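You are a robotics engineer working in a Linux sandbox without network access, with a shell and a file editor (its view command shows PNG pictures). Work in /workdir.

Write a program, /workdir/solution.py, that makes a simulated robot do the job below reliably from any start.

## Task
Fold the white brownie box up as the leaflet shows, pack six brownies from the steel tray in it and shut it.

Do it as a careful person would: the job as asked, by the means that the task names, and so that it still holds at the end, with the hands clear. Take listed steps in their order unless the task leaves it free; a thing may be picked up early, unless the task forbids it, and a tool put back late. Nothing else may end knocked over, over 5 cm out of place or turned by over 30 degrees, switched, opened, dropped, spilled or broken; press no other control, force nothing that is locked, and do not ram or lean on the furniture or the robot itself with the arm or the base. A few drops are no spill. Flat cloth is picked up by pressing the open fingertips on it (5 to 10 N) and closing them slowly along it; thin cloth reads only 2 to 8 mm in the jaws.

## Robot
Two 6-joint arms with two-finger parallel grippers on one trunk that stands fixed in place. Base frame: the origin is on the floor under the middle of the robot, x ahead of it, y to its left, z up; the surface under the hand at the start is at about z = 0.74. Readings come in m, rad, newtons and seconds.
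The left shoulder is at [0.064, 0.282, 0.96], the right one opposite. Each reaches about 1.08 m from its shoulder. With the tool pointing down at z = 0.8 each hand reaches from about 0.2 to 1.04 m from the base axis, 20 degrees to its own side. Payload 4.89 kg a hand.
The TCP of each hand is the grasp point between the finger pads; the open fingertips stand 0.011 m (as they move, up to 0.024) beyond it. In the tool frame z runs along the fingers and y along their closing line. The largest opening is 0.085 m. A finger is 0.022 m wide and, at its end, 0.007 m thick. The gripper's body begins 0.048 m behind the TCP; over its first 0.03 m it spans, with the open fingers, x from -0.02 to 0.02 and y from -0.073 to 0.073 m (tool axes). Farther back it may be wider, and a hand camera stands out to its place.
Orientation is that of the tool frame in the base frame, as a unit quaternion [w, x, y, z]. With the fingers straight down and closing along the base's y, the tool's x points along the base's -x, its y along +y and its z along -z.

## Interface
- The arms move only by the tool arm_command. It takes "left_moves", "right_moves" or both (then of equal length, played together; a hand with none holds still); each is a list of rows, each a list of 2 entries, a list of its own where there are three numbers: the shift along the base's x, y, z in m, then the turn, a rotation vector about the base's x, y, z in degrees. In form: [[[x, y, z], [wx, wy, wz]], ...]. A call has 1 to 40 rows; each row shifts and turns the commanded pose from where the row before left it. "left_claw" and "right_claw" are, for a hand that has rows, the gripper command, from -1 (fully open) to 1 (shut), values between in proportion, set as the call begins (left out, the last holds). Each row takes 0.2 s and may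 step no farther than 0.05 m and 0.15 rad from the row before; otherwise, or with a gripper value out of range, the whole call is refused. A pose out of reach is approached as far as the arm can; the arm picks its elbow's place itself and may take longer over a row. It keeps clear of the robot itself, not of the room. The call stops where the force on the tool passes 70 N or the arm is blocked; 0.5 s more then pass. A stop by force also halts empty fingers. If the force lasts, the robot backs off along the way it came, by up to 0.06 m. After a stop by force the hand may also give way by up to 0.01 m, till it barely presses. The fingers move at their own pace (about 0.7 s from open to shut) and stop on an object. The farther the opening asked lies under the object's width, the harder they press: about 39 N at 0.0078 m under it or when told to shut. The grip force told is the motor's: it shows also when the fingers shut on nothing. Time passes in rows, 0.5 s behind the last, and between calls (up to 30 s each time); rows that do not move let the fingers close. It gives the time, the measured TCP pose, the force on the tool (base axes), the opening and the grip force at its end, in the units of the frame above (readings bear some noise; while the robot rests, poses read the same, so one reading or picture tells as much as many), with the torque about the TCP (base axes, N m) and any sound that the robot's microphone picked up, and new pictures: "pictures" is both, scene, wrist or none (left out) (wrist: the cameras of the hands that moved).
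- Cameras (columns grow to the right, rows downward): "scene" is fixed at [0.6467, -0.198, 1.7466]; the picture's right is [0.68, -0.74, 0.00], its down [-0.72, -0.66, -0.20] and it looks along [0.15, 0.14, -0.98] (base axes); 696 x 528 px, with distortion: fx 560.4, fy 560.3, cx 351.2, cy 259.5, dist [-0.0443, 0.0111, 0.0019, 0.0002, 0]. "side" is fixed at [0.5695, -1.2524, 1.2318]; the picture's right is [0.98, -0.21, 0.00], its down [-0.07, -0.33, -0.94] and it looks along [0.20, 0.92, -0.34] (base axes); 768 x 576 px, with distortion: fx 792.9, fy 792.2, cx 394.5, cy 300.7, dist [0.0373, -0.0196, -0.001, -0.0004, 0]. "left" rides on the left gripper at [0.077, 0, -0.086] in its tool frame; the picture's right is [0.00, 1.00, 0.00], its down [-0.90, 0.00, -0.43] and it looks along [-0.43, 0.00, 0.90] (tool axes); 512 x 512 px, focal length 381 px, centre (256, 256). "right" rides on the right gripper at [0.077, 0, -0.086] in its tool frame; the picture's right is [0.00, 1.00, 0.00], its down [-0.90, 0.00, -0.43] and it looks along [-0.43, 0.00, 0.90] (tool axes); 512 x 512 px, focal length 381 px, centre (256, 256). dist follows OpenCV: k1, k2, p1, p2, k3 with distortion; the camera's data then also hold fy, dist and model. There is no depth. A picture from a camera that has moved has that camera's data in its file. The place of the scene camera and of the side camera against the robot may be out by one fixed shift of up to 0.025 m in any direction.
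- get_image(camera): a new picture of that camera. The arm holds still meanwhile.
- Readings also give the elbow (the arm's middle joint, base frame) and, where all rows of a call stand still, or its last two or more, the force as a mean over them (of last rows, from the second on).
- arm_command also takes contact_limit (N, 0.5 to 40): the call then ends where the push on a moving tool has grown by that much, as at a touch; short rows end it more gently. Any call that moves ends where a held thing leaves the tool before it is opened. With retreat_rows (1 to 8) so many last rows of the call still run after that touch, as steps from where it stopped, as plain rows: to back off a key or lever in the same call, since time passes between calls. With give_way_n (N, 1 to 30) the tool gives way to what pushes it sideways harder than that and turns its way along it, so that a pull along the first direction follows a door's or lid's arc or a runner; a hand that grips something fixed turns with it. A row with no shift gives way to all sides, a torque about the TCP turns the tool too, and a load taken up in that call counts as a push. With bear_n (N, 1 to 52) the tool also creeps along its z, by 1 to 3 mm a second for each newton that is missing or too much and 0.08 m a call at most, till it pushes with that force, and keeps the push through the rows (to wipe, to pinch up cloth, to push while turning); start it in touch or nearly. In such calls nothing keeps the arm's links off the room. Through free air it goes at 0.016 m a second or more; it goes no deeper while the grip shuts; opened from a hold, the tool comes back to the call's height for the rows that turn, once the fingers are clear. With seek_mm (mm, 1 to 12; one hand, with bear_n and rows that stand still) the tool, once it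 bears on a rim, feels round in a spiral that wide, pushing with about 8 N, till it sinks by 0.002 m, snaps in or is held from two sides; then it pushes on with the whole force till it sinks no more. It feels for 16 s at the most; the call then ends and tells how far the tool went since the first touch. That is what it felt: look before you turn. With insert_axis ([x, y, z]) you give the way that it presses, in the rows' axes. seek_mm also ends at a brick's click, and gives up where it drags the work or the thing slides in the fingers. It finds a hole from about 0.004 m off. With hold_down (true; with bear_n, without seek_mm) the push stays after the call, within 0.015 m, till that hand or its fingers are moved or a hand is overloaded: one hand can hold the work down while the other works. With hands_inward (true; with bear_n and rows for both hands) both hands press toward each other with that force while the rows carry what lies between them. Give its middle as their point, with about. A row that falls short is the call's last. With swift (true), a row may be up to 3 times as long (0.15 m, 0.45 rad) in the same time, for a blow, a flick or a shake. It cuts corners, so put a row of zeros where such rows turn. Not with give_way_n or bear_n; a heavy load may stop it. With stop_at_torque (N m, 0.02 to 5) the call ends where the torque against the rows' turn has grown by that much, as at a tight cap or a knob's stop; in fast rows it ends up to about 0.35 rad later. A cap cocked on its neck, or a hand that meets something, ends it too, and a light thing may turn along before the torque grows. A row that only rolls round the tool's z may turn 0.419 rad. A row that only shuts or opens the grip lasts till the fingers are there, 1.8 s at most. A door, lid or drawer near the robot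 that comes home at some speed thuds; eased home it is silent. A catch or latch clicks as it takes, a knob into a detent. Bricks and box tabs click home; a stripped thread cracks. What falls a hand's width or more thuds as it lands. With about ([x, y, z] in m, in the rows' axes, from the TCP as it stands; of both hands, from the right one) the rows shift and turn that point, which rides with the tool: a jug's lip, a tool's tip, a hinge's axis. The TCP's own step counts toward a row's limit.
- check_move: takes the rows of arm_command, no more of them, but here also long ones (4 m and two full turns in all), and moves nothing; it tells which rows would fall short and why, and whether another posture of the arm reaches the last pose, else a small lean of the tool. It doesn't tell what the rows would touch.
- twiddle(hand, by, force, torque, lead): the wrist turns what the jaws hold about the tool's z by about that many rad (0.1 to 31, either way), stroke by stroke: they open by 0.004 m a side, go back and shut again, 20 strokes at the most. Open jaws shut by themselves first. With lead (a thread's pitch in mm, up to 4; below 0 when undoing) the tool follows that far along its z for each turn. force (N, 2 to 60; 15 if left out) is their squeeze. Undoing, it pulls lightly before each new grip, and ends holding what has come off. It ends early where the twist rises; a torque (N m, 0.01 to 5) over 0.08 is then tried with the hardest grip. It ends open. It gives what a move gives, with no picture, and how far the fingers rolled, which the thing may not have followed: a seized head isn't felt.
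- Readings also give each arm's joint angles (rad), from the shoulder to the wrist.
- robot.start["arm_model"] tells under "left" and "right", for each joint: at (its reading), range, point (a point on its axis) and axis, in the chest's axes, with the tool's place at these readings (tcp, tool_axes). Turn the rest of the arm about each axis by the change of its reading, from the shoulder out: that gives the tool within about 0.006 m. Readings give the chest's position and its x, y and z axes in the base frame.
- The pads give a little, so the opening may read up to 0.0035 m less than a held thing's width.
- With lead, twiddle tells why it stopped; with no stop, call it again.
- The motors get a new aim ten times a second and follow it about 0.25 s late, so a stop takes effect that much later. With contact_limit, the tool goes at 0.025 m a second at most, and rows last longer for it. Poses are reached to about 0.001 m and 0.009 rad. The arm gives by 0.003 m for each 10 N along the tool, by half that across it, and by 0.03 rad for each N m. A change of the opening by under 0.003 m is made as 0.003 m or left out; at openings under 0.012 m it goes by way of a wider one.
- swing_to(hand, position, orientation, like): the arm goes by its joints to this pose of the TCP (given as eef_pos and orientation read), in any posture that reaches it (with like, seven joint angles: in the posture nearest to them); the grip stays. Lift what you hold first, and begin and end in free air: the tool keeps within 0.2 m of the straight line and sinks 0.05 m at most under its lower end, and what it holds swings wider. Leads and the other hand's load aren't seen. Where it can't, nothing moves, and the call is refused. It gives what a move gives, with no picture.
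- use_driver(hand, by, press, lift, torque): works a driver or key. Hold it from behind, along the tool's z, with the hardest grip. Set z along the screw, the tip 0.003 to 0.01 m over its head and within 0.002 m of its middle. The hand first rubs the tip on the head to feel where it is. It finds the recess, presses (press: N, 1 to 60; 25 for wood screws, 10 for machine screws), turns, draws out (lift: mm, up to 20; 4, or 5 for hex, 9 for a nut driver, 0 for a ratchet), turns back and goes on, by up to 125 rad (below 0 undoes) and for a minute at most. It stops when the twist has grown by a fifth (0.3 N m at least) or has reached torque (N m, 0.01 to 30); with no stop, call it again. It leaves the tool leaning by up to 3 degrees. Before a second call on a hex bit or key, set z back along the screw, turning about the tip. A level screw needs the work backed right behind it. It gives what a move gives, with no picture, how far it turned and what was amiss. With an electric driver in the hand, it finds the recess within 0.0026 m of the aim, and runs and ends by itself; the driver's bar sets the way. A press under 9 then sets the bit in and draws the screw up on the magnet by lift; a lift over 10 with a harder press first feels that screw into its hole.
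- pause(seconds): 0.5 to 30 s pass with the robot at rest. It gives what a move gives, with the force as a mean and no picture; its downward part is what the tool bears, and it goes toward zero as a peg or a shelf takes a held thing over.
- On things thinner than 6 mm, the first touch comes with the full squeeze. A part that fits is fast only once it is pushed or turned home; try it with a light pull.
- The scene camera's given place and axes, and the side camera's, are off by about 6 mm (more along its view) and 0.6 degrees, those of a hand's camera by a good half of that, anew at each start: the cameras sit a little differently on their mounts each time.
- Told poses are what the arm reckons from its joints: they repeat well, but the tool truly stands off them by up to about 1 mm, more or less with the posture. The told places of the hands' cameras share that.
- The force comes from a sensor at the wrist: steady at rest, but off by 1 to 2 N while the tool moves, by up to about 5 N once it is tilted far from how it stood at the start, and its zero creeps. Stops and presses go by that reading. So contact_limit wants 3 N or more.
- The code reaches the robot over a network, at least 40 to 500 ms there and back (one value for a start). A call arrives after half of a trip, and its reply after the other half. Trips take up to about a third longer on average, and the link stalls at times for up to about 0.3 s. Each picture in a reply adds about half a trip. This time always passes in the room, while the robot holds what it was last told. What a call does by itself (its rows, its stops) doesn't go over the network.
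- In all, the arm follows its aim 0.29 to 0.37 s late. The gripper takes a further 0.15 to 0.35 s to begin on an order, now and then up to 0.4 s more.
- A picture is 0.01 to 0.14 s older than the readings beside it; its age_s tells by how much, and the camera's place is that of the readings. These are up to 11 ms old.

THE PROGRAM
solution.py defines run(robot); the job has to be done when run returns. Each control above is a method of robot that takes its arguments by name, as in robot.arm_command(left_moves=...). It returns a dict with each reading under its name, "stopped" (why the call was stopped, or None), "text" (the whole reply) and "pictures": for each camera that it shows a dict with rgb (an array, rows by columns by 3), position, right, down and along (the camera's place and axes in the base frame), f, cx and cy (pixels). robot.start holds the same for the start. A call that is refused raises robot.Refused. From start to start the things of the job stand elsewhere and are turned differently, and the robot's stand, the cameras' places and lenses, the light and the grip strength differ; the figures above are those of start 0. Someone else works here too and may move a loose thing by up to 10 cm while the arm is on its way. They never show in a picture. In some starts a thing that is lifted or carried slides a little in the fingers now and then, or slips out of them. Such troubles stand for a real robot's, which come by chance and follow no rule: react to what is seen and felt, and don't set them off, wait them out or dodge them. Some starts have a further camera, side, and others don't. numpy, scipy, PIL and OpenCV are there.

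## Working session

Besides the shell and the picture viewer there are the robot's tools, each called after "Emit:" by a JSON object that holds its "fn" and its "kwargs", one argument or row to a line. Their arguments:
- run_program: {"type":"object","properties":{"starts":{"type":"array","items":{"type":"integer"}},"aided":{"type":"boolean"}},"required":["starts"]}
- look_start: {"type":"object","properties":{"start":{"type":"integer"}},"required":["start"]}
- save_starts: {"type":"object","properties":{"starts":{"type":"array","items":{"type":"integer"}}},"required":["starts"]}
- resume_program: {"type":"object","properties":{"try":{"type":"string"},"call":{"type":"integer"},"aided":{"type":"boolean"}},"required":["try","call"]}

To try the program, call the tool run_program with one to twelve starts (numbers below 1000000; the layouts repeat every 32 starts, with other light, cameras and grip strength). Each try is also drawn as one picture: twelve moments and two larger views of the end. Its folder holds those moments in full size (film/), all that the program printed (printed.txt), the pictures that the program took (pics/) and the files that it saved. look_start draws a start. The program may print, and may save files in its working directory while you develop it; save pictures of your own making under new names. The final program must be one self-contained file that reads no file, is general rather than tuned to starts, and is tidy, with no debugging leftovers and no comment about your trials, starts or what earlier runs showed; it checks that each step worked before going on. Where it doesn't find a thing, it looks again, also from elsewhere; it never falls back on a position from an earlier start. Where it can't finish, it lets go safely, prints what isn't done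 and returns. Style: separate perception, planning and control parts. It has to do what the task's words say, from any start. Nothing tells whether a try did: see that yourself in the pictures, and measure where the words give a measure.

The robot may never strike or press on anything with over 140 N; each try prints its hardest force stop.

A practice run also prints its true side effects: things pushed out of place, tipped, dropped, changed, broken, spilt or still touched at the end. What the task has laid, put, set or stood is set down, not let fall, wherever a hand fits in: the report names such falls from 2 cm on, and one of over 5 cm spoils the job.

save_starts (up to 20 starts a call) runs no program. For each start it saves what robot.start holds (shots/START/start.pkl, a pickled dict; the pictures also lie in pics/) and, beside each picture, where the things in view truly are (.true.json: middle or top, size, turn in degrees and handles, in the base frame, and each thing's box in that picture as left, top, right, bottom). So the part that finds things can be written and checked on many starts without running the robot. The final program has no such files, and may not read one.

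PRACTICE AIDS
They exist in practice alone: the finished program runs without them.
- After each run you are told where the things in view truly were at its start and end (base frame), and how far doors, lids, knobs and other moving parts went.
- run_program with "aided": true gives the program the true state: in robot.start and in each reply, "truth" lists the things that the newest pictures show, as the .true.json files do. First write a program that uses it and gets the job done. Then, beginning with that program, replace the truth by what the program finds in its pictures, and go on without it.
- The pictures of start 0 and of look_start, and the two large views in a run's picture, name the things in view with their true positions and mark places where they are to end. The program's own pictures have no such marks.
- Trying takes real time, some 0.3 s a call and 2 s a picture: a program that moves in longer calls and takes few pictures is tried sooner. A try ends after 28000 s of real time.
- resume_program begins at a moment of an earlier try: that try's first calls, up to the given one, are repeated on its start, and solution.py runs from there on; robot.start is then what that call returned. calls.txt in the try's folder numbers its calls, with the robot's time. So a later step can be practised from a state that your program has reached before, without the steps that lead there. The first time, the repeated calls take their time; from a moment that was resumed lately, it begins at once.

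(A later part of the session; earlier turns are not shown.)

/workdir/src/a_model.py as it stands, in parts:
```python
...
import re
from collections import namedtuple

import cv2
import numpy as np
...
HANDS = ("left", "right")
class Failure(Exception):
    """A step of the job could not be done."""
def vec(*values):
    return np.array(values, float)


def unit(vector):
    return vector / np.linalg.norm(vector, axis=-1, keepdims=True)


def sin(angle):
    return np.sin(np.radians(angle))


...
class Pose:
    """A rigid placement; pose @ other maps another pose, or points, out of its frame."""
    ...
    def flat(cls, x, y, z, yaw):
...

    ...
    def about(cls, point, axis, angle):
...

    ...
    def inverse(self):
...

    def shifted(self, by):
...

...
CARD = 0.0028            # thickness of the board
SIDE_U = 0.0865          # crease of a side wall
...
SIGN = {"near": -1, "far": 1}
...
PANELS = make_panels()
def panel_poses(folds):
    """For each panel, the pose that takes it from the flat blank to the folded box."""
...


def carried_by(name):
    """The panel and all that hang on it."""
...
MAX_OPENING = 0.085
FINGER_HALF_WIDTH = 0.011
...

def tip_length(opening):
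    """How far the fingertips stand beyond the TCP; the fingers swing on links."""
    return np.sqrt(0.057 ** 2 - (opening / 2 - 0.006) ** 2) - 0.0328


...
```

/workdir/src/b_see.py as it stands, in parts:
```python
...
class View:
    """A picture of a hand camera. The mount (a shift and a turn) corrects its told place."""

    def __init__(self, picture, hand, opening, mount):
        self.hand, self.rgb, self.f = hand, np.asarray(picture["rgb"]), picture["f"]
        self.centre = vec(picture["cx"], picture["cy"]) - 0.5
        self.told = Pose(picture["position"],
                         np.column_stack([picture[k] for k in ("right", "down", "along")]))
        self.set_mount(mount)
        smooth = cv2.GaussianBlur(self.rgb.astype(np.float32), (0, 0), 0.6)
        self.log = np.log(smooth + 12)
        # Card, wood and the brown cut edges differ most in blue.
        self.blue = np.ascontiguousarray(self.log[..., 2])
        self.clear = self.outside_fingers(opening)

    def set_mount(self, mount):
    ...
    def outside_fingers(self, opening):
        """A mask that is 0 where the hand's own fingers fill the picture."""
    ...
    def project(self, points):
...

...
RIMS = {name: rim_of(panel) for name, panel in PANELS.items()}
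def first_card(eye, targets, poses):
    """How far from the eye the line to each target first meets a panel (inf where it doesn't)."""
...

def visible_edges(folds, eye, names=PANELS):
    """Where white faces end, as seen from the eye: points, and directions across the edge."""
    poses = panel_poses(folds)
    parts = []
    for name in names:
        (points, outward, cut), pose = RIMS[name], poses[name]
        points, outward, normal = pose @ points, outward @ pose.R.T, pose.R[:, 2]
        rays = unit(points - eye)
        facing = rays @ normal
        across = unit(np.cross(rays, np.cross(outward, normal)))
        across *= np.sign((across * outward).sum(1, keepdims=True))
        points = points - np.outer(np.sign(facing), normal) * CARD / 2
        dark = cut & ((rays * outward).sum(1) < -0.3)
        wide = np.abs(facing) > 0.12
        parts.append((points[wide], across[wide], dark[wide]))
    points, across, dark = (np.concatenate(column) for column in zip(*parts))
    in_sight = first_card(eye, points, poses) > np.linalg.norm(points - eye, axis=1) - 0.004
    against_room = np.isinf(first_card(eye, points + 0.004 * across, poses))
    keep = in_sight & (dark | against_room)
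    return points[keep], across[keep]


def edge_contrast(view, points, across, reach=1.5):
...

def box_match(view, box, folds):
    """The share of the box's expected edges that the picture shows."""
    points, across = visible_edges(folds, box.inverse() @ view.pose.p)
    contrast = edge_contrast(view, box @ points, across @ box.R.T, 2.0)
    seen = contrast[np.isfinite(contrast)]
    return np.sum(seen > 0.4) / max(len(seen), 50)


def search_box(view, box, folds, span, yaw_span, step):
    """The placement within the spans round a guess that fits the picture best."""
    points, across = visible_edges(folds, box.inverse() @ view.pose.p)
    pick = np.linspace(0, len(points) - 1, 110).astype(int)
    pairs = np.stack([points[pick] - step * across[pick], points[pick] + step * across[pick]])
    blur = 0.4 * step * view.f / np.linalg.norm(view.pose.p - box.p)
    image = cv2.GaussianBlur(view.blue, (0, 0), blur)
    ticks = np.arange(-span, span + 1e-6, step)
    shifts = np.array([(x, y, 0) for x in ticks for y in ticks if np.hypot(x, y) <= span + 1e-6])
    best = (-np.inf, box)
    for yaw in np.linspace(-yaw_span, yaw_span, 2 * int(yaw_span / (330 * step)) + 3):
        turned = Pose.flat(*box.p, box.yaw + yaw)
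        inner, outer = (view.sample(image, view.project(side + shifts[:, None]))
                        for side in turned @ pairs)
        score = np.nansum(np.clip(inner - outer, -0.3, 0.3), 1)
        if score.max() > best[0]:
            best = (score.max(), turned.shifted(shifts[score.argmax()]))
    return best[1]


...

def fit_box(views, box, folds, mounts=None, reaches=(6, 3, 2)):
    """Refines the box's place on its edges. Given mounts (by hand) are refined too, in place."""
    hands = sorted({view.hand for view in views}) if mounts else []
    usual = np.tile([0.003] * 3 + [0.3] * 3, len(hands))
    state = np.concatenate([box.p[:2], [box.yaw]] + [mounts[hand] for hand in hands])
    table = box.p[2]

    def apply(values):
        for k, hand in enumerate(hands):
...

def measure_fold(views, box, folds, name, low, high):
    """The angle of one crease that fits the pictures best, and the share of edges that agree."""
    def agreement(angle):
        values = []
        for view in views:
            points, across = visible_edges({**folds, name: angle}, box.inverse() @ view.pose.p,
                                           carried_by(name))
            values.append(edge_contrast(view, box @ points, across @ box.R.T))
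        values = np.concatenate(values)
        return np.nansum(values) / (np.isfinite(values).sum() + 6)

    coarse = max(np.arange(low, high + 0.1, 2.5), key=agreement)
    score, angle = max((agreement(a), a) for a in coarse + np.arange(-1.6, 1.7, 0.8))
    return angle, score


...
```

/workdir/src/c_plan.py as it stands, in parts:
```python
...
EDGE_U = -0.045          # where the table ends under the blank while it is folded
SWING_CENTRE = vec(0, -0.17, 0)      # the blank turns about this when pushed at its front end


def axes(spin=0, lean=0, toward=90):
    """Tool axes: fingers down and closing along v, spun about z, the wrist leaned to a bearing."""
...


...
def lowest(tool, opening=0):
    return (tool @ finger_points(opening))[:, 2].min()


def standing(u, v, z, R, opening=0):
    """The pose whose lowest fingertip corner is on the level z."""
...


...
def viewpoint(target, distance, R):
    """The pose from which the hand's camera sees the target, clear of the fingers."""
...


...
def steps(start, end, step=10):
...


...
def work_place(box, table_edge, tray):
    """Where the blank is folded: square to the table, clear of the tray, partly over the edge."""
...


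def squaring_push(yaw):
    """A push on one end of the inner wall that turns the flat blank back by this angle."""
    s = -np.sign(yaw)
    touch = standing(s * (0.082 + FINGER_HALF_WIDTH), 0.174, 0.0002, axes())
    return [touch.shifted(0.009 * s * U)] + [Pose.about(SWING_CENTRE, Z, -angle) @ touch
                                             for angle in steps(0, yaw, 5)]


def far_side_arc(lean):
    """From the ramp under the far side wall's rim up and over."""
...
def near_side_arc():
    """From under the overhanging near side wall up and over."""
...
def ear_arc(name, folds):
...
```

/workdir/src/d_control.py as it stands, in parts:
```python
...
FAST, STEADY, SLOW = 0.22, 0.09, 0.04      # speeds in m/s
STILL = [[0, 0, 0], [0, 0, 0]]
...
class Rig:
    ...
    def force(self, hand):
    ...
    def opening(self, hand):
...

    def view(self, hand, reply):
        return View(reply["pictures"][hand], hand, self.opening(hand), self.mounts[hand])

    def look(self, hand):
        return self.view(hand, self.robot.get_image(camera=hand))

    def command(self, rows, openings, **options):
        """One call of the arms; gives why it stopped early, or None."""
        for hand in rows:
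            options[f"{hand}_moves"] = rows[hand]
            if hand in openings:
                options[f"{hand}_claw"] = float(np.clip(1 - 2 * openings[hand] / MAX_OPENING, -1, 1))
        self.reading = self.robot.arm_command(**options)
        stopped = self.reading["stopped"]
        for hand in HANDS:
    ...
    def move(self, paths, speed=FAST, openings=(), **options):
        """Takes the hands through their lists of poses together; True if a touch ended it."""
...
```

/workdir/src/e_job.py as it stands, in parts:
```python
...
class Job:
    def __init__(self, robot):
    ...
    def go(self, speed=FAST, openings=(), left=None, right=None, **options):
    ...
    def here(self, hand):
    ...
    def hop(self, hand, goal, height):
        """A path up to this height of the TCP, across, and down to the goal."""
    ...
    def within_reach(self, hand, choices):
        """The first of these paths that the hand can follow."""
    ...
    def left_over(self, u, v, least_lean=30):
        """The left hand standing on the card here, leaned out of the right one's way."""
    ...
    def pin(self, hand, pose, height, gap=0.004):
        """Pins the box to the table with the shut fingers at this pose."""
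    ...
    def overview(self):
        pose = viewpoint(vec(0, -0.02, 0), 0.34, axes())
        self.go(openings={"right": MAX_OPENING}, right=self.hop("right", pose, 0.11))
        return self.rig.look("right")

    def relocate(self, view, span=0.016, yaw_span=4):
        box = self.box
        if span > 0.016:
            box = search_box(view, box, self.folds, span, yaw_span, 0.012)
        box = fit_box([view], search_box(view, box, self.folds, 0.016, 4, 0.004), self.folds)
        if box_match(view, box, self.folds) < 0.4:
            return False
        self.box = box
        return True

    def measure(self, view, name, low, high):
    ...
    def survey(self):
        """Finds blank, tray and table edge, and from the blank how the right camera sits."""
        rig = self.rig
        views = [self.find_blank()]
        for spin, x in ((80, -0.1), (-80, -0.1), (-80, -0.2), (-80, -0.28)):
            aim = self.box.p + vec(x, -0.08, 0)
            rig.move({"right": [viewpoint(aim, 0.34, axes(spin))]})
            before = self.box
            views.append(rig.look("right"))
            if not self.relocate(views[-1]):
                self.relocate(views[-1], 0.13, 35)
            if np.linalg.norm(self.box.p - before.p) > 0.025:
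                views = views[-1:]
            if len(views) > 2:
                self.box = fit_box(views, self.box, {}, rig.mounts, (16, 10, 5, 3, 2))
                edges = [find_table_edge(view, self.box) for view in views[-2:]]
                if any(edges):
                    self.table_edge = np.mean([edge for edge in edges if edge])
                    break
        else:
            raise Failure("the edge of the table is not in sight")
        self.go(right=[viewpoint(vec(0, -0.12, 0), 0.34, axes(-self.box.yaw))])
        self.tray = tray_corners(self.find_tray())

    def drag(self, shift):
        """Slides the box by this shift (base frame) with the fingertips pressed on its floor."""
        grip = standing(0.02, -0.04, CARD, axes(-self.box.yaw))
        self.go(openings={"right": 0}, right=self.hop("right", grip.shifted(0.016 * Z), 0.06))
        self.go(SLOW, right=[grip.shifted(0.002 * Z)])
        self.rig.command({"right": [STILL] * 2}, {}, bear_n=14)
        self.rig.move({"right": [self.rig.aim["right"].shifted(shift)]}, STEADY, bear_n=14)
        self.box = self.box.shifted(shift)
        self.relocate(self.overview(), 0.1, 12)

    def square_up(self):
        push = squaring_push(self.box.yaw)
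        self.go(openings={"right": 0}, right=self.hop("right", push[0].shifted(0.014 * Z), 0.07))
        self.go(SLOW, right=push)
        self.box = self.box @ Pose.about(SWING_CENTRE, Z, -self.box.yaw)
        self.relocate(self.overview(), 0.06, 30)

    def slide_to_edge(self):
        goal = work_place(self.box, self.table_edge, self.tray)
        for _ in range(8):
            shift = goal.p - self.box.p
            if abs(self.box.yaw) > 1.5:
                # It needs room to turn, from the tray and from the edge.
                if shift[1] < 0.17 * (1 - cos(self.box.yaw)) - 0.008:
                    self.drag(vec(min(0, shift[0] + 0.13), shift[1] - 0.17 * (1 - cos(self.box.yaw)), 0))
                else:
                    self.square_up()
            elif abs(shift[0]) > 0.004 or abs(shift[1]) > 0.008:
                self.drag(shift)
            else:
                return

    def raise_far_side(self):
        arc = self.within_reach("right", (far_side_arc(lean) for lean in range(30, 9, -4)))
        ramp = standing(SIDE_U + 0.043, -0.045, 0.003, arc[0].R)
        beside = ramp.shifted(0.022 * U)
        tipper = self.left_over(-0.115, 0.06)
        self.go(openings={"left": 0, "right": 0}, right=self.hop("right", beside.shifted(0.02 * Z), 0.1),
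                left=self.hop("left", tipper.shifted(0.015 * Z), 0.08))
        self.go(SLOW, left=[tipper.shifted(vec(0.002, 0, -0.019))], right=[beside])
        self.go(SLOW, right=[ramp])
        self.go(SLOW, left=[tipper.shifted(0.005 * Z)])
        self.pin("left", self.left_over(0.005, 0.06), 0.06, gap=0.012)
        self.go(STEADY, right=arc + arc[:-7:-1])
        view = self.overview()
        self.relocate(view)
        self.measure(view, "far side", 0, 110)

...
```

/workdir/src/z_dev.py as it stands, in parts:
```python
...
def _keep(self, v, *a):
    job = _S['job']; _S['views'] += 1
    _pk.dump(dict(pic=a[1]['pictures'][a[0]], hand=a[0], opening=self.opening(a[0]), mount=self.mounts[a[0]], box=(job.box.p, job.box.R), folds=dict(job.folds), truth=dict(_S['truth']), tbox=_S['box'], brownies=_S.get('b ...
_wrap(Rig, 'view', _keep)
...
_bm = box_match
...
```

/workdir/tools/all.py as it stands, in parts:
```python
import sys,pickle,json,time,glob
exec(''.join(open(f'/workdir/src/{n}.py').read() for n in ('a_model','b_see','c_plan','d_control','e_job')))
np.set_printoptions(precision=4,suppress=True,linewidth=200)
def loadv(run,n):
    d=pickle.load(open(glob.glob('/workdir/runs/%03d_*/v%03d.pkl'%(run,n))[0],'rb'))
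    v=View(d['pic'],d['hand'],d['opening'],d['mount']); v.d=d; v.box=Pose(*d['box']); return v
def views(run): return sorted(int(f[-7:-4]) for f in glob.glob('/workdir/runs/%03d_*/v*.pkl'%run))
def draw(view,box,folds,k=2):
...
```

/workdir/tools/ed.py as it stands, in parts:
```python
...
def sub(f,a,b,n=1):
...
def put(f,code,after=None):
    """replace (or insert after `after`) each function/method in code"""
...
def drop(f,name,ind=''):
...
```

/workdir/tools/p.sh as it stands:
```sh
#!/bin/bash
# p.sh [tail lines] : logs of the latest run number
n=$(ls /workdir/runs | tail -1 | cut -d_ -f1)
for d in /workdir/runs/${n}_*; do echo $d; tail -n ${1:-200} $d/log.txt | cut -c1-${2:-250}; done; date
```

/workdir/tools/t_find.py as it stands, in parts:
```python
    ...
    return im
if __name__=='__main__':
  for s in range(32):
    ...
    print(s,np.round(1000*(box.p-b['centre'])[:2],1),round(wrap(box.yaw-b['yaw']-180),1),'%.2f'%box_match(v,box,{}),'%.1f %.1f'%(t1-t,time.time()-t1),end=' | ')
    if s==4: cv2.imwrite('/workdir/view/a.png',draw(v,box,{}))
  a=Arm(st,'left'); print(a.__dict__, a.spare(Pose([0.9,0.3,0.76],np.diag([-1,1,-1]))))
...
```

```bash
cd /workdir; tools/p.sh | grep -v survey
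```

```text
/workdir/runs/014_start19
   match 0.81 [ 0.8473 -0.1575] -34.8 err [ 1.3 -6.5]
   match 0.59 [ 0.8461 -0.1506] -34.1 err [0.1 0.4]
   match 0.64 [ 0.8455 -0.1546] -34.2 err [-0.5 -3.6]
#6 14s find_tray L(-220 250 281.4) F(0 -0 0) w85.2
edge 0.5995000000000001 mounts {'left': array([0., 0., 0., 0., 0., 0.]), 'right': array([ 0.0014, -0.0012,  0.005 ,  0.0398,  0.1125, -0.0467])}
== slide_to_edge after call 7 real 13
#8 17s drag R(21 -40 41.9) F(0 0 0) w0.0
#9 18s drag R(20 -40 29.6) F(-0 0 0) w0.0
#10 20s drag R(20 -40 26.5) F(-6 -1 17) w0.0
#11 21s drag R(-21 -101 26.6) F(6 3 13) w0.0 B(-56 -23 0 y0 t0)
#12 24s overview R(-14 -23 235.6) F(-0 0 -0) w85.2 B(13 6 1 y0 t0)
   match 0.98 [ 0.7878 -0.1751] -34.2 err [-0.2 -0.1]
#14 27s square_up R(76 129 103.3) F(-0 0 0) w0.0 B(0 0 1 y0 t0) right hand out of reach, approached as far as the arm can: row 7 (row 7: joint 3 at its end (1 is at the shoulder); short by 0.02 m and 0.0 rad)
#15 28s square_up R(77 131 97.2) F(0 0 1) w0.0 right hand out of reach, approached as far as the arm can: row 2 (row 2: joint 3 at its end (1 is at the shoulder); short by 0.009 m and 0.0 rad)
#16 34s square_up R(-116 168 24.8) F(0 1 0) w0.0
#17 36s overview R(-11 -20 242.7) F(0 1 0) w85.2 B(96 -29 1 y-34 t0)
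   match 0.04 [ 0.7602 -0.1337] 3.0 err [-27.8  41.3]
#19 39s drag R(20 -40 43.1) F(0 1 1) w0.0
#20 40s drag R(19 -40 28.6) F(0 1 1) w0.0
#21 41s drag R(20 -40 26.6) F(-4 -0 18) w0.0 B(96 -29 0 y-34 t0)
#22 43s drag R(-24 -45 26.7) F(5 2 12) w0.0 B(61 -33 0 y-34 t0)
#23 45s overview R(-15 -21 235.2) F(0 -0 0) w85.2 B(107 -27 1 y-34 t0)
   match 0.09 [ 0.7469 -0.1692] -13.3 err [-5.1  9.8]
== end after call 24
real 49 {'nlw': 0, 'nbe': 0, 'lid': 0, 'lf': 0, 'bw': 0, 'ns': 0, 'flw': 0, 'fbe': 0, 'fs': 0, 'fw': 0, 'ffe': 0, 'wt': 0, 'nfe': 0, 'iw': 0}
/workdir/runs/014_start4
   match 0.87 [ 0.8019 -0.1905] 22.1 err [0.9 4.5]
   match 0.69 [ 0.7975 -0.1894] 21.9 err [-3.5  5.6]
   match 0.89 [ 0.8027 -0.1985] 22.1 err [ 1.7 -3.5]
#6 16s find_tray L(86 320 281.2) F(-0 -0 0) w85.1
edge 0.6490000000000002 mounts {'left': array([0., 0., 0., 0., 0., 0.]), 'right': array([-0.0012, -0.0039,  0.0066, -0.2676,  0.0276, -0.1407])}
== slide_to_edge after call 7 real 14
#8 20s drag R(21 -40 42.3) F(-0 -0 1) w0.0
#9 21s drag R(20 -40 29.2) F(-0 1 0) w0.0
#10 23s drag R(20 -40 26.8) F(-6 -0 18) w0.0
#11 24s drag R(3 -82 26.7) F(-3 7 18) w0.0 B(2 -40 0 y0 t0)
#12 27s overview R(-13 -22 234.7) F(0 0 -0) w85.1 B(2 6 1 y0 t0)
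   match 0.92 [ 0.8021 -0.2337] 22.1 err [0.1 1.3]
#14 31s square_up R(-102 173 38.5) F(-0 0 0) w0.0 B(0 -1 1 y0 t0)
#15 37s square_up R(43 183 24.1) F(-0 -0 0) w0.0 B(74 12 1 y-19 t0)
#16 40s overview R(-10 -20 242.4) F(0 0 -0) w84.8 B(10 -1 1 y3 t0)
   match 1.00 [ 0.8765 -0.2209] 3.1 err [0.5 1.1]
#18 44s square_up R(-104 175 38.6) F(0 1 0) w0.0 B(-1 -1 1 y0 t0)
#19 47s square_up R(-73 178 24.0) F(-2 -0 3) w0.0 B(10 -1 1 y-3 t0)
#20 49s overview R(-11 -20 241.9) F(0 1 -0) w85.1 B(1 -1 1 y0 t0)
   match 0.95 [ 0.8874 -0.2216] 0.2 err [0.4 0.4]
#22 54s drag R(21 -40 43.2) F(0 0 0) w0.0 B(0 0 1 y0 t0)
#23 55s drag R(20 -40 28.6) F(0 0 0) w0.0
#24 56s drag R(20 -40 26.8) F(-6 -0 18) w0.0 B(0 0 0 y0 t0)
#25 60s drag R(-170 -46 27.1) F(6 0 14) w0.0 B(-166 -6 0 y4 t0)
#26 62s overview R(-15 -20 234.2) F(-0 0 -0) w85.1 B(26 1 1 y4 t0)
   match 1.00 [ 0.7206 -0.2272] 3.7 err [0.6 0.8]
#28 66s square_up R(-102 174 37.2) F(0 0 0) w0.0 B(-1 -1 1 y0 t0)
#29 69s square_up R(-70 179 24.5) F(-0 0 -0) w0.0 B(12 -1 1 y-4 t0)
#30 72s overview R(-11 -21 242.9) F(-0 1 -0) w85.1 B(2 -1 1 y0 t0)
   match 1.00 [ 0.7335 -0.2282] 0.2 err [ 0.5 -0.2]
#32 76s drag R(21 -39 41.6) F(-1 1 1) w0.0 B(0 0 1 y0 t0)
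#33 77s drag R(20 -40 29.7) F(0 0 0) w0.0
#34 79s drag R(20 -40 26.7) F(-5 -0 19) w0.0 B(0 0 0 y0 t0)
#35 80s drag R(-16 -40 26.8) F(6 0 15) w0.0 B(-31 -1 0 y1 t0)
#36 83s overview R(-15 -20 235.5) F(-0 0 -1) w85.1 B(6 0 1 y1 t0)
   match 0.95 [ 0.7006 -0.2278] 1.2 err [0.6 1.2]
#38 87s drag R(20 -40 42.7) F(0 0 0) w0.0 B(-1 -1 1 y0 t0)
#39 88s drag R(20 -40 28.1) F(0 1 0) w0.0
#40 89s drag R(20 -40 26.6) F(-6 -0 18) w0.0 B(-1 -1 0 y0 t0)
#41 91s drag R(17 -40 26.8) F(6 1 13) w0.0 B(-4 -1 0 y0 t0)
#42 93s overview R(-15 -20 235.6) F(-0 0 -1) w84.8 B(2 0 0 y0 t0)
   match 0.94 [ 0.6971 -0.2282] 1.3 err [1.1 0.8]
== end after call 43
real 103 {'nfe': 0, 'ns': 0, 'nbe': 0, 'fw': 0, 'wt': 0, 'iw': 0, 'bw': 0, 'nlw': 0, 'lid': 0, 'fbe': 0, 'flw': 0, 'fs': 0, 'ffe': 0}
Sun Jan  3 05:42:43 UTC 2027
```

```bash
cd /workdir; python3 - <<'E'
exec(open('tools/ed.py').read())
put('c_plan','''
def squaring_push(yaw):
    """A push on the flat blank's near edge that turns it back by this angle: path and effect."""
    # Pushed at one end, it swings about a point beyond its middle.
    u, v, centre = (-0.082, 0.174, -0.21) if yaw > 0 else (-0.1265, -0.26, 0.11)
    touch = standing(u - FINGER_HALF_WIDTH, v, 0.0012, axes())
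    swings = [Pose.about(centre * V, Z, -angle) for angle in steps(0, yaw, 5)]
    return [touch.shifted(-0.008 * U)] + [swing @ touch for swing in swings], swings[-1]
''')
sub('c_plan','''SWING_CENTRE = vec(0, -0.17, 0)      # the blank turns about this when pushed at its front end
''','''DRAG_SLIP = 1.14         # fingertips slide a little on card that they drag
''')
put('e_job','''
    def drag(self, shift):
        """Slides the box by this shift (base frame) with the fingertips pressed on its floor."""
        grips = (standing(0.01, -0.065, CARD, axes(-self.box.yaw, lean, 200)) for lean in (0, 15, 30))
        above, grip = self.within_reach("right", ([g.shifted(0.04 * Z), g] for g in grips))
        self.go(openings={"right": 0}, right=self.hop("right", grip.shifted(0.016 * Z), above.p[2]))
        self.go(SLOW, right=[grip.shifted(0.002 * Z)])
        self.rig.command({"right": [STILL] * 2}, {}, bear_n=14)
        self.rig.move({"right": [self.rig.aim["right"].shifted(DRAG_SLIP * shift)]}, STEADY, bear_n=14)
        self.box = self.box.shifted(shift)
        self.locate()

    def square_up(self):
        push, swing = squaring_push(self.box.yaw)
        self.go(openings={"right": 0}, right=self.hop("right", push[0].shifted(0.012 * Z), 0.07))
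        self.go(SLOW, right=push[:1])
        self.go(SLOW, right=push, contact_limit=8)
        self.box = self.box @ swing
        self.locate()

    def slide_to_edge(self):
        goal = work_place(self.box, self.table_edge, self.tray)
        # It needs room to turn, both from the tray and from the edge.
        room = abs(sin(self.box.yaw)) * vec(0.1, -0.04, 0)
        self.drag(goal.p + room + 0.01 * U - self.box.p)
        for _ in range(7):
            shift = goal.p - self.box.p
            if abs(self.box.yaw) > 2:
                self.square_up()
            elif abs(shift[0]) > 0.004 or not -0.008 < shift[1] < 0.025:
                self.drag(shift)
            else:
                return
        raise Failure("the flat box could not be slid to the table's edge")
''')
put('e_job','''
    def locate(self):
        """Looks at the box from above and finds it anew; gives the view."""
        for distance in (0.34, 0.44):
            pose = viewpoint(vec(0, -0.02, 0), distance, axes(-self.box.yaw))
            self.go(openings={"right": MAX_OPENING}, right=self.hop("right", pose, 0.11))
            view = self.rig.look("right")
            if self.relocate(view) or self.relocate(view, 0.15, 40):
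                return view
        raise Failure("the box is lost from sight")
''',after='relocate')
drop('e_job','overview','    ')
sub('e_job','''        view = self.overview()
        self.relocate(view)
''','''        view = self.locate()
''',0)
sub('e_job','''            view = self.overview()
            self.relocate(view)
''','''            view = self.locate()
''',0)
sub('e_job','''            self.go(openings={"right": MAX_OPENING}, right=self.hop("right", pose, 0.11))
''','''            up, *path = self.hop("right", pose, 0.095 if self.folds else 0.04)
            self.go(right=[up])
            self.go(openings={"right": MAX_OPENING}, right=path)
''')
sub('e_job','''        view = self.locate()
        self.measure(view, "far side"''','''        self.folds["far side"] = 75
        view = self.locate()
        self.measure(view, "far side"''')
sub('e_job','''        view = self.locate()
        self.measure(view, "near side"''','''        self.folds["near side"] = 75
        view = self.locate()
        self.measure(view, "near side"''')
E
python3 tools/build.py dev
```

```text
(no output)
```

Emit:
{"fn": "run_program", "kwargs": {
  "starts": [19],
  "aided": true
}}

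```text
start 19: the program ran to its end; ended at 157 s after 79 calls; force stops 0; side effects: brownie box inner is still touched; picture: runs/015_start19/film.png
truly, at the start (base frame, m): white brownie box middle [0.846, -0.151, 0.741], turned 146.0 degrees; brownie middle [0.712, 0.121, 0.753], turned -87.0 degrees; white brownie box inside top [0.845, -0.152, 0.743], turned 146.0 degrees; brownie middle [0.709, 0.181, 0.753], turned -90.0 degrees; brownie middle [0.844, 0.188, 0.753], turned -87.0 degrees; brownie middle [0.776, 0.185, 0.753], turned -84.0 degrees; brownie middle [0.78, 0.125, 0.753], turned -90.0 degrees; brownie middle [0.848, 0.128, 0.753], turned -84.0 degrees; white brownie box right lid wing middle [0.629, -0.288, 0.741], turned to 0.0 degrees (shut 90.0, open 0.0); white brownie box right back ear middle [0.687, -0.185, 0.741], turned to 0.0 degrees (shut 90.0, open 0.0); white brownie box lid middle [0.717, -0.342, 0.741], turned to 0.0 degrees (shut 90.0, open 0.0); white brownie box lid flap middle [0.656, -0.432, 0.741], turned to 0.0 degrees (shut 90.0, open 0.0); steel tray middle [0.778, 0.155, 0.745], turned -87.0 degrees; white brownie box back wall middle [0.78, -0.249, 0.741], turned to -0.0 degrees (shut 90.0, open 0.0); white brownie box right side middle [0.752, -0.087, 0.741], turned to 0.0 degrees (shut 90.0, open 0.0); white brownie box left lid wing middle [0.8, -0.403, 0.741], turned to 0.0 degrees (shut 90.0, open 0.0)
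truly, at the end (base frame, m): white brownie box middle [0.628, -0.153, 0.742], turned 178.0 degrees; brownie middle [0.712, 0.121, 0.753], turned -87.0 degrees; white brownie box inside top [0.628, -0.154, 0.743], turned 178.0 degrees; brownie middle [0.709, 0.181, 0.753], turned -90.0 degrees; brownie middle [0.844, 0.188, 0.753], turned -87.0 degrees; brownie middle [0.776, 0.185, 0.753], turned -84.0 degrees; brownie middle [0.78, 0.125, 0.753], turned -90.0 degrees; brownie middle [0.848, 0.128, 0.753], turned -84.0 degrees; white brownie box inner wall middle [0.636, 0.025, 0.741], turned to 0.2 degrees (shut 90.0, open 0.0); white brownie box wall top middle [0.635, -0.005, 0.741], turned to 0.1 degrees (shut 90.0, open 0.0); white brownie box front wall middle [0.633, -0.035, 0.742], turned to -0.5 degrees (shut 90.0, open 0.0); white brownie box right front ear middle [0.53, -0.031, 0.762], turned to -1.5 degrees (shut 90.0, open 0.0); white brownie box left front ear middle [0.717, -0.066, 0.781], turned to 85.5 degrees (shut 90.0, open 0.0); steel tray middle [0.778, 0.155, 0.745], turned -87.0 degrees; white brownie box right side middle [0.526, -0.148, 0.763], turned to 52.2 degrees (shut 90.0, open 0.0); white brownie box left side middle [0.734, -0.157, 0.76], turned to 44.1 degrees (shut 90.0, open 0.0)
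truly, parts that move: white brownie box right lid wing turns from 90 (shut) to 0 (open) degrees: 0 at the start, 0 to 0 on the way, -0 at the end; white brownie box right back ear turns from 90 (shut) to 0 (open) degrees: 0 at the start, -1.5 to 0.1 on the way, -1.5 at the end; white brownie box lid turns from 90 (shut) to 0 (open) degrees: 0 at the start, 0 to 0 on the way, -0 at the end; white brownie box lid flap turns from 90 (shut) to 0 (open) degrees: 0 at the start, 0 to 0 on the way, 0 at the end; white brownie box back wall turns from 90 (shut) to 0 (open) degrees: -0 at the start, -0 to -0 on the way, 0 at the end; white brownie box right side turns from 90 (shut) to 0 (open) degrees: 0 at the start, 0 to 97.2 on the way, 52.2 at the end; white brownie box left lid wing turns from 90 (shut) to 0 (open) degrees: 0 at the start, 0 to 0 on the way, 0 at the end; white brownie box left back ear turns from 90 (shut) to 0 (open) degrees: 0 at the start, 0 to 77.8 on the way, 77.6 at the end
```

```bash
cd /workdir; tools/p.sh | grep -v survey
```

```text
/workdir/runs/015_start19
   match 0.81 [ 0.8473 -0.1575] -34.8 err [ 1.3 -6.5]
   match 0.59 [ 0.846  -0.1506] -34.1 err [-0.   0.4]
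   match 0.65 [ 0.8454 -0.1545] -34.2 err [-0.6 -3.5]
#6 14s find_tray L(-219 251 282.1) F(0 -0 0) w85.2
edge 0.5995000000000001 mounts {'left': array([0., 0., 0., 0., 0., 0.]), 'right': array([ 0.0014, -0.0011,  0.005 ,  0.0501,  0.1058, -0.1097])}
== slide_to_edge after call 7 real 12
#8 18s drag R(10 -65 42.4) F(0 1 0) w0.0
#9 19s drag R(10 -65 29.6) F(0 0 0) w0.0
#10 20s drag R(10 -65 26.5) F(-3 1 17) w0.0
#11 22s drag R(-101 -170 26.8) F(7 2 15) w0.0 B(-114 -20 0 y-1 t0)
#12 23s locate R(-4 -78 32.6) F(-0 1 -0) w0.0 B(21 2 1 y-1 t0)
#13 25s locate R(-10 -27 243.0) F(-0 -0 -0) w84.8
   match 0.95 [ 0.7305 -0.1717] -35.0 err [-0.5 -0.7]
#15 29s square_up R(-146 -260 36.4) F(0 0 0) w0.0 B(0 1 1 y0 t0)
#16 30s square_up R(-146 -260 25.5) F(0 0 0) w0.0
#17 41s square_up R(100 -271 24.8) F(-0 1 0) w0.0 B(61 -24 1 y36 t0)
#18 42s locate R(-137 -260 40.2) F(-0 -0 0) w0.0 B(-2 -4 1 y1 t0)
#19 44s locate R(-11 -19 242.6) F(0 0 0) w85.2
   match 0.95 [ 0.7925 -0.1962] 0.7 err [ 0.5 -0.2]
#21 47s drag R(10 -66 43.1) F(0 0 0) w0.0 B(-1 0 1 y0 t0)
#22 48s drag R(10 -64 28.4) F(-0 0 0) w0.0
#23 49s drag R(10 -64 26.5) F(-6 -0 18) w0.0 B(-1 0 0 y0 t0)
#24 52s drag R(-154 -11 26.7) F(6 -2 15) w0.0 B(-133 42 0 y-4 t0)
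#25 53s locate R(-11 -57 32.4) F(-0 0 -0) w0.0 B(14 -3 1 y-4 t0)
#26 55s locate R(-11 -20 242.6) F(1 0 -0) w85.2
   match 0.85 [ 0.6591 -0.154 ] -2.8 err [0.1 0. ]
#28 58s square_up R(-146 -260 37.0) F(0 0 0) w0.0 B(0 0 1 y0 t0)
#29 60s square_up R(-145 -260 25.2) F(-0 0 0) w0.0
#30 62s square_up R(-119 -266 24.8) F(0 1 0) w0.0 B(5 1 1 y3 t0)
#31 62s locate R(-138 -260 39.8) F(0 0 0) w0.0 B(-1 1 1 y0 t0)
#32 65s locate R(-11 -20 242.5) F(-0 0 0) w84.8
   match 0.85 [ 0.6644 -0.153 ] 0.3 err [0.4 0. ]
#34 68s drag R(10 -65 42.6) F(0 0 0) w0.0 B(0 0 1 y0 t0)
#35 69s drag R(10 -65 28.5) F(-0 0 0) w0.0
#36 70s drag R(11 -65 26.4) F(-6 -0 20) w0.0 B(0 0 0 y0 t0)
#37 71s drag R(-9 -63 26.6) F(6 -0 13) w0.0 B(-16 2 0 y0 t0)
#38 72s locate R(7 -65 33.1) F(0 0 0) w0.0 B(2 0 0 y0 t0)
#39 74s locate R(-11 -19 243.2) F(-0 0 0) w85.2
   match 0.81 [ 0.648  -0.1509] 0.0 err [1.  0.1]
== raise_far_side after call 40 real 90
#41 80s raise_far_side L(-117 71 41.5) F(0 -2 -1) w0.0 R(164 -45 49.1) F(1 0 -0) w0.0 B(-1 0 0 y0 t0)
#42 81s raise_far_side L(-116 72 8.4) F(-0 -2 -0) w0.0 R(163 -45 28.3) F(1 0 0) w0.0 B(-5 1 16 y0 t18)
#43 83s raise_far_side R(141 -45 29.6) F(1 1 0) w0.0 B(-5 1 15 y0 t18)
#44 84s raise_far_side L(-118 72 31.6) F(0 -2 -2) w0.0 B(-8 1 8 y1 t10)
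#45 86s pin L(2 71 51.2) F(0 -2 -1) w0.0 B(-10 1 7 y1 t9)
#46 87s pin L(3 72 38.9) F(-0 -2 -1) w0.0
#47 88s pin L(3 71 27.3) F(-1 -3 12) w0.0 B(-11 1 8 y0 t4) fs=13 fw=4
#48 92s raise_far_side R(98 -45 61.4) F(1 0 1) w0.0 B(-12 0 0 y0 t0) fs=77 fw=0
#49 94s locate R(98 -45 94.0) F(0 0 0) w0.0 fs=57
#50 96s locate R(-11 -20 243.0) F(0 0 -0) w85.2
   match 0.39 [ 0.6455 -0.1523] -2.5 err [ 9.5 -1.3]
   match 0.37 [ 0.6458 -0.2126] -1.6 err [  9.8 -61.6]
#52 97s locate R(-11 -20 242.9) F(0 0 0) w85.2
#53 98s locate R(-36 -20 338.6) F(-0 0 -0) w85.2
   match 0.42 [ 0.6458 -0.1518] -2.6 err [ 9.8 -0.8]
   fold far side 71 (0.51)
== raise_near_side after call 54 real 125
#55 103s raise_near_side R(-180 -45 -13.0) F(-0 1 1) w0.0 B(-10 1 0 y3 t0)
#56 108s raise_near_side R(-98 -45 59.8) F(-1 -0 1) w0.0 B(-6 1 0 y4 t0) ns=97
#57 109s locate R(-98 -45 94.2) F(-0 0 0) w0.0 ns=69
#58 110s locate R(-11 -21 242.8) F(1 0 0) w85.2
   match 0.26 [ 0.6362 -0.1509] 2.1 err [-3.8  0.1]
   match 0.30 [ 0.6579 -0.2277] 0.7 err [ 17.9 -76.7]
#60 112s locate R(-11 -20 243.3) F(0 0 0) w85.2
#61 113s locate R(-37 -22 339.0) F(0 0 0) w85.2
   match 0.53 [ 0.651  -0.1513] -1.3 err [11.  -0.3]
   fold near side 107 (0.22)
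== fold_ears after call 62 real 151
#63 117s fold_ears R(-102 -115 60.8) F(0 0 0) w0.0 B(-11 0 0 y2 t0) ns=56
#64 122s fold_ears R(-45 -114 43.1) F(0 0 0) w0.0
#65 125s fold_ears R(130 -114 40.5) F(0 0 -0) w0.0
#66 130s fold_ears R(72 -115 61.7) F(-0 1 0) w0.0 fbe=78 fs=48
#67 131s locate R(71 -115 94.9) F(0 1 -0) w0.0
#68 133s locate R(-12 -21 242.1) F(-0 0 0) w84.8
   match 0.18 [ 0.6501 -0.1612] -0.8 err [ 10.1 -10.2]
   match 0.42 [ 0.6422 -0.161 ] 0.7 err [  2.2 -10. ]
   fold near side 90 (0.29)
   fold near back ear 87 (0.33)
   fold far side 54 (0.69)
   fold far back ear 88 (0.57)
#70 135s pin L(-4 201 24.8) F(-1 -4 2) w0.0 B(-2 10 0 y0 t0)
#71 136s pin L(-4 202 28.6) F(-1 -2 -1) w0.0 B(-2 11 1 y0 t0)
#72 137s pin L(-3 202 23.7) F(-7 -2 26) w0.0
#73 140s fold_ears R(-115 113 53.5) F(0 1 2) w0.0 B(0 11 1 y1 t0) ns=37 nfe=-6
#74 146s fold_ears R(-56 113 53.2) F(1 0 0) w0.0 ns=52 nfe=-2
#75 148s fold_ears R(138 109 29.1) F(0 0 0) w0.0
#76 153s fold_ears R(86 115 63.9) F(0 0 -0) w0.0 B(-14 8 1 y-3 t0) fs=44 ffe=86
#77 155s locate R(86 115 94.5) F(0 1 -0) w0.0
#78 157s locate R(-11 -20 242.2) F(-0 0 0) w85.2
   match 0.62 [ 0.6292 -0.1634] -2.5 err [  1.2 -10.4]
   fold near side 92 (0.26)
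   fold near front ear 82 (0.27)
   fold far side 51 (0.66)
   fold far front ear 74 (0.34)
== end after call 79
real 223 {'nlw': 0, 'nbe': -2, 'lid': 0, 'lf': 0, 'bw': 0, 'ns': 52, 'flw': 0, 'fbe': 78, 'fs': 44, 'fw': 0, 'nfe': -2, 'wt': 0, 'iw': 0, 'ffe': 86}
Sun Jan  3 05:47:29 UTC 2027
```

```bash
cd /workdir; cat > tools/show.py <<'E'
# show.py RUN size n... : views with the true model drawn
exec(open('/workdir/tools/all.py').read())
def tfolds(d): return {k.replace('lid wing','wing').replace('lid flap','flap'):v for k,v in d['truth'].items()}
def tbox(d): b=d['tbox']; return Pose.flat(*b['centre'][:2],0.74,b['yaw']+180)
if __name__=='__main__':
    ims=[]; size=int(sys.argv[2])
    for n in sys.argv[3:]:
        v=loadv(int(sys.argv[1]),int(n.rstrip('er')))
        im=draw(v,v.box,v.d['folds']) if 'e' in n else v.rgb[:,:,::-1] if 'r' in n else draw(v,tbox(v.d),tfolds(v.d))
        ims.append(cv2.resize(im,(size,size),interpolation=cv2.INTER_AREA)[::-1,::-1])
    cv2.imwrite('/workdir/view/a.png',np.hstack(ims))
E
python3 tools/show.py 15 700 51 59
```

```text
(no output)
```

View /workdir/view/a.png

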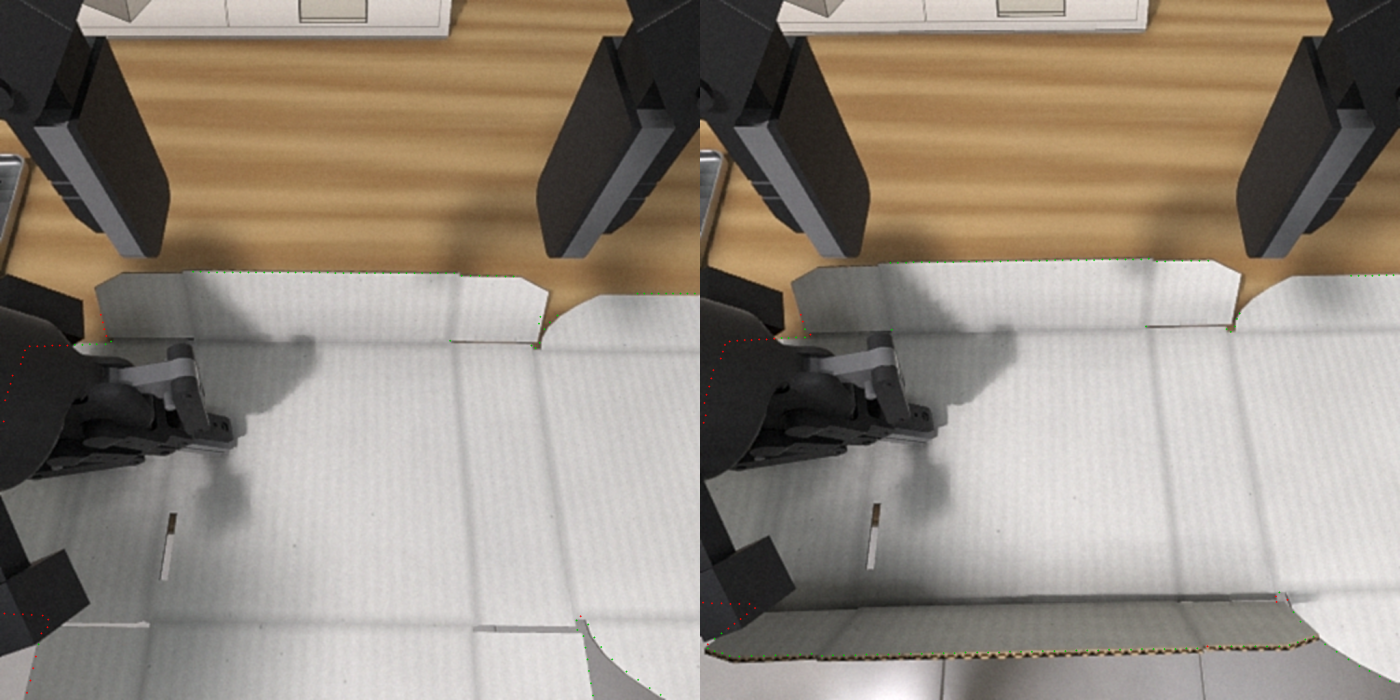

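```bash
cd /workdir; python3 - <<'E'
exec(open('tools/ed.py').read())
put('b_see','''
def visible_edges(folds, eye, names=PANELS):
    """Where white card gives way to a cut edge or to the room: points, and directions across."""
    poses = panel_poses(folds)
    parts = []
    for name in names:
        (points, outward, cut), pose = RIMS[name], poses[name]
        points, outward, normal = pose @ points, outward @ pose.R.T, pose.R[:, 2]
        rays = unit(points - eye)
        away = np.outer(np.sign(rays @ normal), normal)
        dark = cut & ((rays * outward).sum(1) < -0.3)
        across = unit(np.cross(rays, np.cross(outward, normal)))
        across *= np.sign((across * (outward + away * dark[:, None])).sum(1, keepdims=True))
        parts.append((points - away * CARD / 2, across, dark))
        parts.append(((points + away * CARD / 2)[dark], -across[dark], dark[dark]))
    points, across, dark = (np.concatenate(column) for column in zip(*parts))
    in_sight = first_card(eye, points, poses) > np.linalg.norm(points - eye, axis=1) - 0.004
    card_before, card_beyond = (np.isfinite(first_card(eye, points + by * across, poses))
                                for by in (-0.002, 0.004))
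    keep = in_sight & card_before & (dark | ~card_beyond)
    return points[keep], across[keep]
''')
sub('b_see','def box_match(view, box, folds):','def box_match(view, box, folds, names):')
sub('b_see','def search_box(view, box, folds, span','def search_box(view, box, folds, names, span')
sub('b_see','def fit_box(views, box, folds, mounts','def fit_box(views, box, folds, names=PANELS, mounts')
sub('b_see','visible_edges(folds, box.inverse() @ view.pose.p)','visible_edges(folds, box.inverse() @ view.pose.p, names)',0)
sub('b_see','def measure_fold(views, box, folds, name, low, high):','def measure_fold(views, box, folds, name, low, high, names):')
sub('b_see','''view.pose.p,
                                           carried_by(name))''','view.pose.p, names)')
put('b_see','''
    def hide(self, corners):
        """Leaves out the part of the picture that a body with these corners covers."""
        if ((corners - self.pose.p) @ self.pose.R[:, 2]).max() > 0.01:
            cv2.fillConvexPoly(self.clear, cv2.convexHull(self.project(corners).astype(np.int32)), 0)
''',after='set_mount')
drop('b_see','outside_fingers','    ')
sub('b_see','def __init__(self, picture, hand, opening, mount):','def __init__(self, picture, hand, mount, bodies):')
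sub('b_see','''        self.clear = self.outside_fingers(opening)
''','''        self.clear = np.ones(self.rgb.shape[:2], np.float32)
        for corners in bodies:
            self.hide(corners)
''')
put('a_model','''
def finger_hulls(opening):
    """Corner points of bodies that enclose the fingers, in the tool frame."""
    tip, inner = tip_length(opening), opening / 2 - 0.004
    parts = (((tip + 0.005, inner, inner + 0.021), (tip - 0.04, inner, inner + 0.021)),
             ((tip - 0.036, inner, inner + 0.04), (-0.075, 0, 0.075)))
    return [[(x, s * y, z) for z, *ys in part for y in ys for x in (-0.02, 0.018)]
            for part in parts for s in (-1, 1)]
''',after='finger_points')
sub('a_model','''

def tip_length''','''WRIST_HULLS = [list(product((-0.06, 0.05), (-0.06, 0.06), (-0.07, -0.35))),
               list(product((0.04, 0.105), (-0.03, 0.03), (-0.075, -0.14)))]


def tip_length''')
sub('a_model','from collections import namedtuple\n','from collections import namedtuple\nfrom itertools import product\n')
put('d_control','''
    def view(self, hand, reply):
        bodies = [self.pose(owner) @ hull for owner in HANDS
                  for hull in finger_hulls(self.opening(owner)) + WRIST_HULLS * (owner != hand)]
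        return View(reply["pictures"][hand], hand, self.mounts[hand], bodies)

    def press_down(self, hand, force):
        """Bears straight down with this force, and keeps it up till the hand is moved again."""
        for _ in range(5):
            self.command({hand: [STILL] * 5}, {}, bear_n=force, hold_down=True, insert_axis=[0, 0, -1])
            if self.force(hand)[2] > 0.85 * force:
                return
        raise Failure(f"the {hand} hand found nothing to press on")
''')
put('e_job','''
    def relocate(self, view, span=0.016, yaw_span=4, loose=()):
        """Finds the box in a view by the panels whose place is known; False if it isn't there."""
        names = [name for name in PANELS if not any(name in carried_by(other) for other in loose)]
        box, model = self.box, (self.folds, names)
        if span > 0.016:
            box = search_box(view, box, *model, span, yaw_span, 0.01)
        box = fit_box([view], search_box(view, box, *model, 0.016, 4, 0.004), *model)
        if box_match(view, box, *model) < 0.5:
            return False
        self.box = box
        return True

    def locate(self, loose=()):
        """Looks at the box from above, finds it anew and measures the loose folds in their ranges."""
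        for distance in (0.4, 0.47):
            pose = viewpoint(vec(0, -0.08, 0), distance, axes(-self.box.yaw))
            up, *path = self.hop("right", pose, 0.095 if self.folds else 0.04)
            self.go(right=[up])
            self.go(openings={"right": MAX_OPENING}, right=path)
            view = self.rig.look("right")
            if self.relocate(view, loose=loose) or self.relocate(view, 0.15, 40, loose):
                return self.measure(view, dict(loose))
        raise Failure("the box is lost from sight")

    def measure(self, view, loose):
        for name, (low, high) in loose.items():
            names = [other for other in carried_by(name) if other == name or other not in loose]
            self.folds[name], score = measure_fold([view], self.box, self.folds, name, low, high, names)

    def raise_far_side(self):
        arc = self.within_reach("right", (far_side_arc(lean) for lean in range(30, 9, -4)))
        ramp = standing(SIDE_U + 0.039, -0.045, 0.003, arc[0].R)
        beside = ramp.shifted(0.026 * U)
        tipper = self.left_over(-0.115, 0.06)
        self.go(openings={"left": 0, "right": 0}, right=self.hop("right", beside.shifted(0.02 * Z), 0.1),
                left=self.hop("left", tipper.shifted(0.015 * Z), 0.08))
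        self.go(SLOW, left=[tipper.shifted(vec(0.004, 0, -0.019))], right=[beside])
        self.go(SLOW, left=[self.here("left"), tipper.shifted(vec(0.003, 0, 0.005))], right=[ramp])
        self.box = self.box @ Pose(-0.004 * U)
        self.pin("left", self.left_over(0.01, 0.06), 0.06, gap=0.012)
        self.go(STEADY, right=arc)  #DEV
        self.go(STEADY, right=arc[:-7:-1])
        self.folds["far side"] = 75
        self.locate({"far side": (0, 110)})

    def raise_near_side(self):
        arc = near_side_arc()
        self.go(openings={"right": 0}, right=self.hop("right", arc[0].shifted(-0.03 * U), 0.11))
        self.go(STEADY, right=arc)  #DEV
        self.go(STEADY, right=arc[:-7:-1])
        self.folds["near side"] = 75
        self.locate({"near side": (0, 110)})

    def fold_ears(self):
        for place in ("back", "front"):
            if place == "front":
                self.pin("left", self.left_over(0.01, 0.188, 35), 0.05)
            for side in SIGN:
                name = f"{side} {place} ear"
                arc = ear_arc(name, self.folds)
                self.go(openings={"right": 0}, right=self.hop("right", arc[0], 0.1))
                self.go(STEADY, right=arc)  #DEV
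                self.go(STEADY, right=arc[-2:-9:-2])
                self.folds[name] = 90
            self.locate({**{f"{side} side": (40, 110) for side in SIGN},
                         **{f"{side} {place} ear": (0, 140) for side in SIGN}})
''')
sub('e_job','{}, rig.mounts,','{}, PANELS, rig.mounts,')
sub('z_dev','''def box_match(view, box, folds):
    r = _bm(view, box, folds)''','''def box_match(view, box, *a):
    r = _bm(view, box, *a)''')
sub('z_dev',"opening=self.opening(a[0]),","clear=v.clear.astype(bool),")
s=open('tools/all.py').read().replace("d['opening'],d['mount']); v.d=d;","d['mount'],[]); v.clear=np.float32(d.get('clear',v.clear)); v.d=d;"); open('tools/all.py','w').write(s)
E
python3 tools/build.py dev from=15:raise_far_side
```

```text
resume 015_start19 call 40
```

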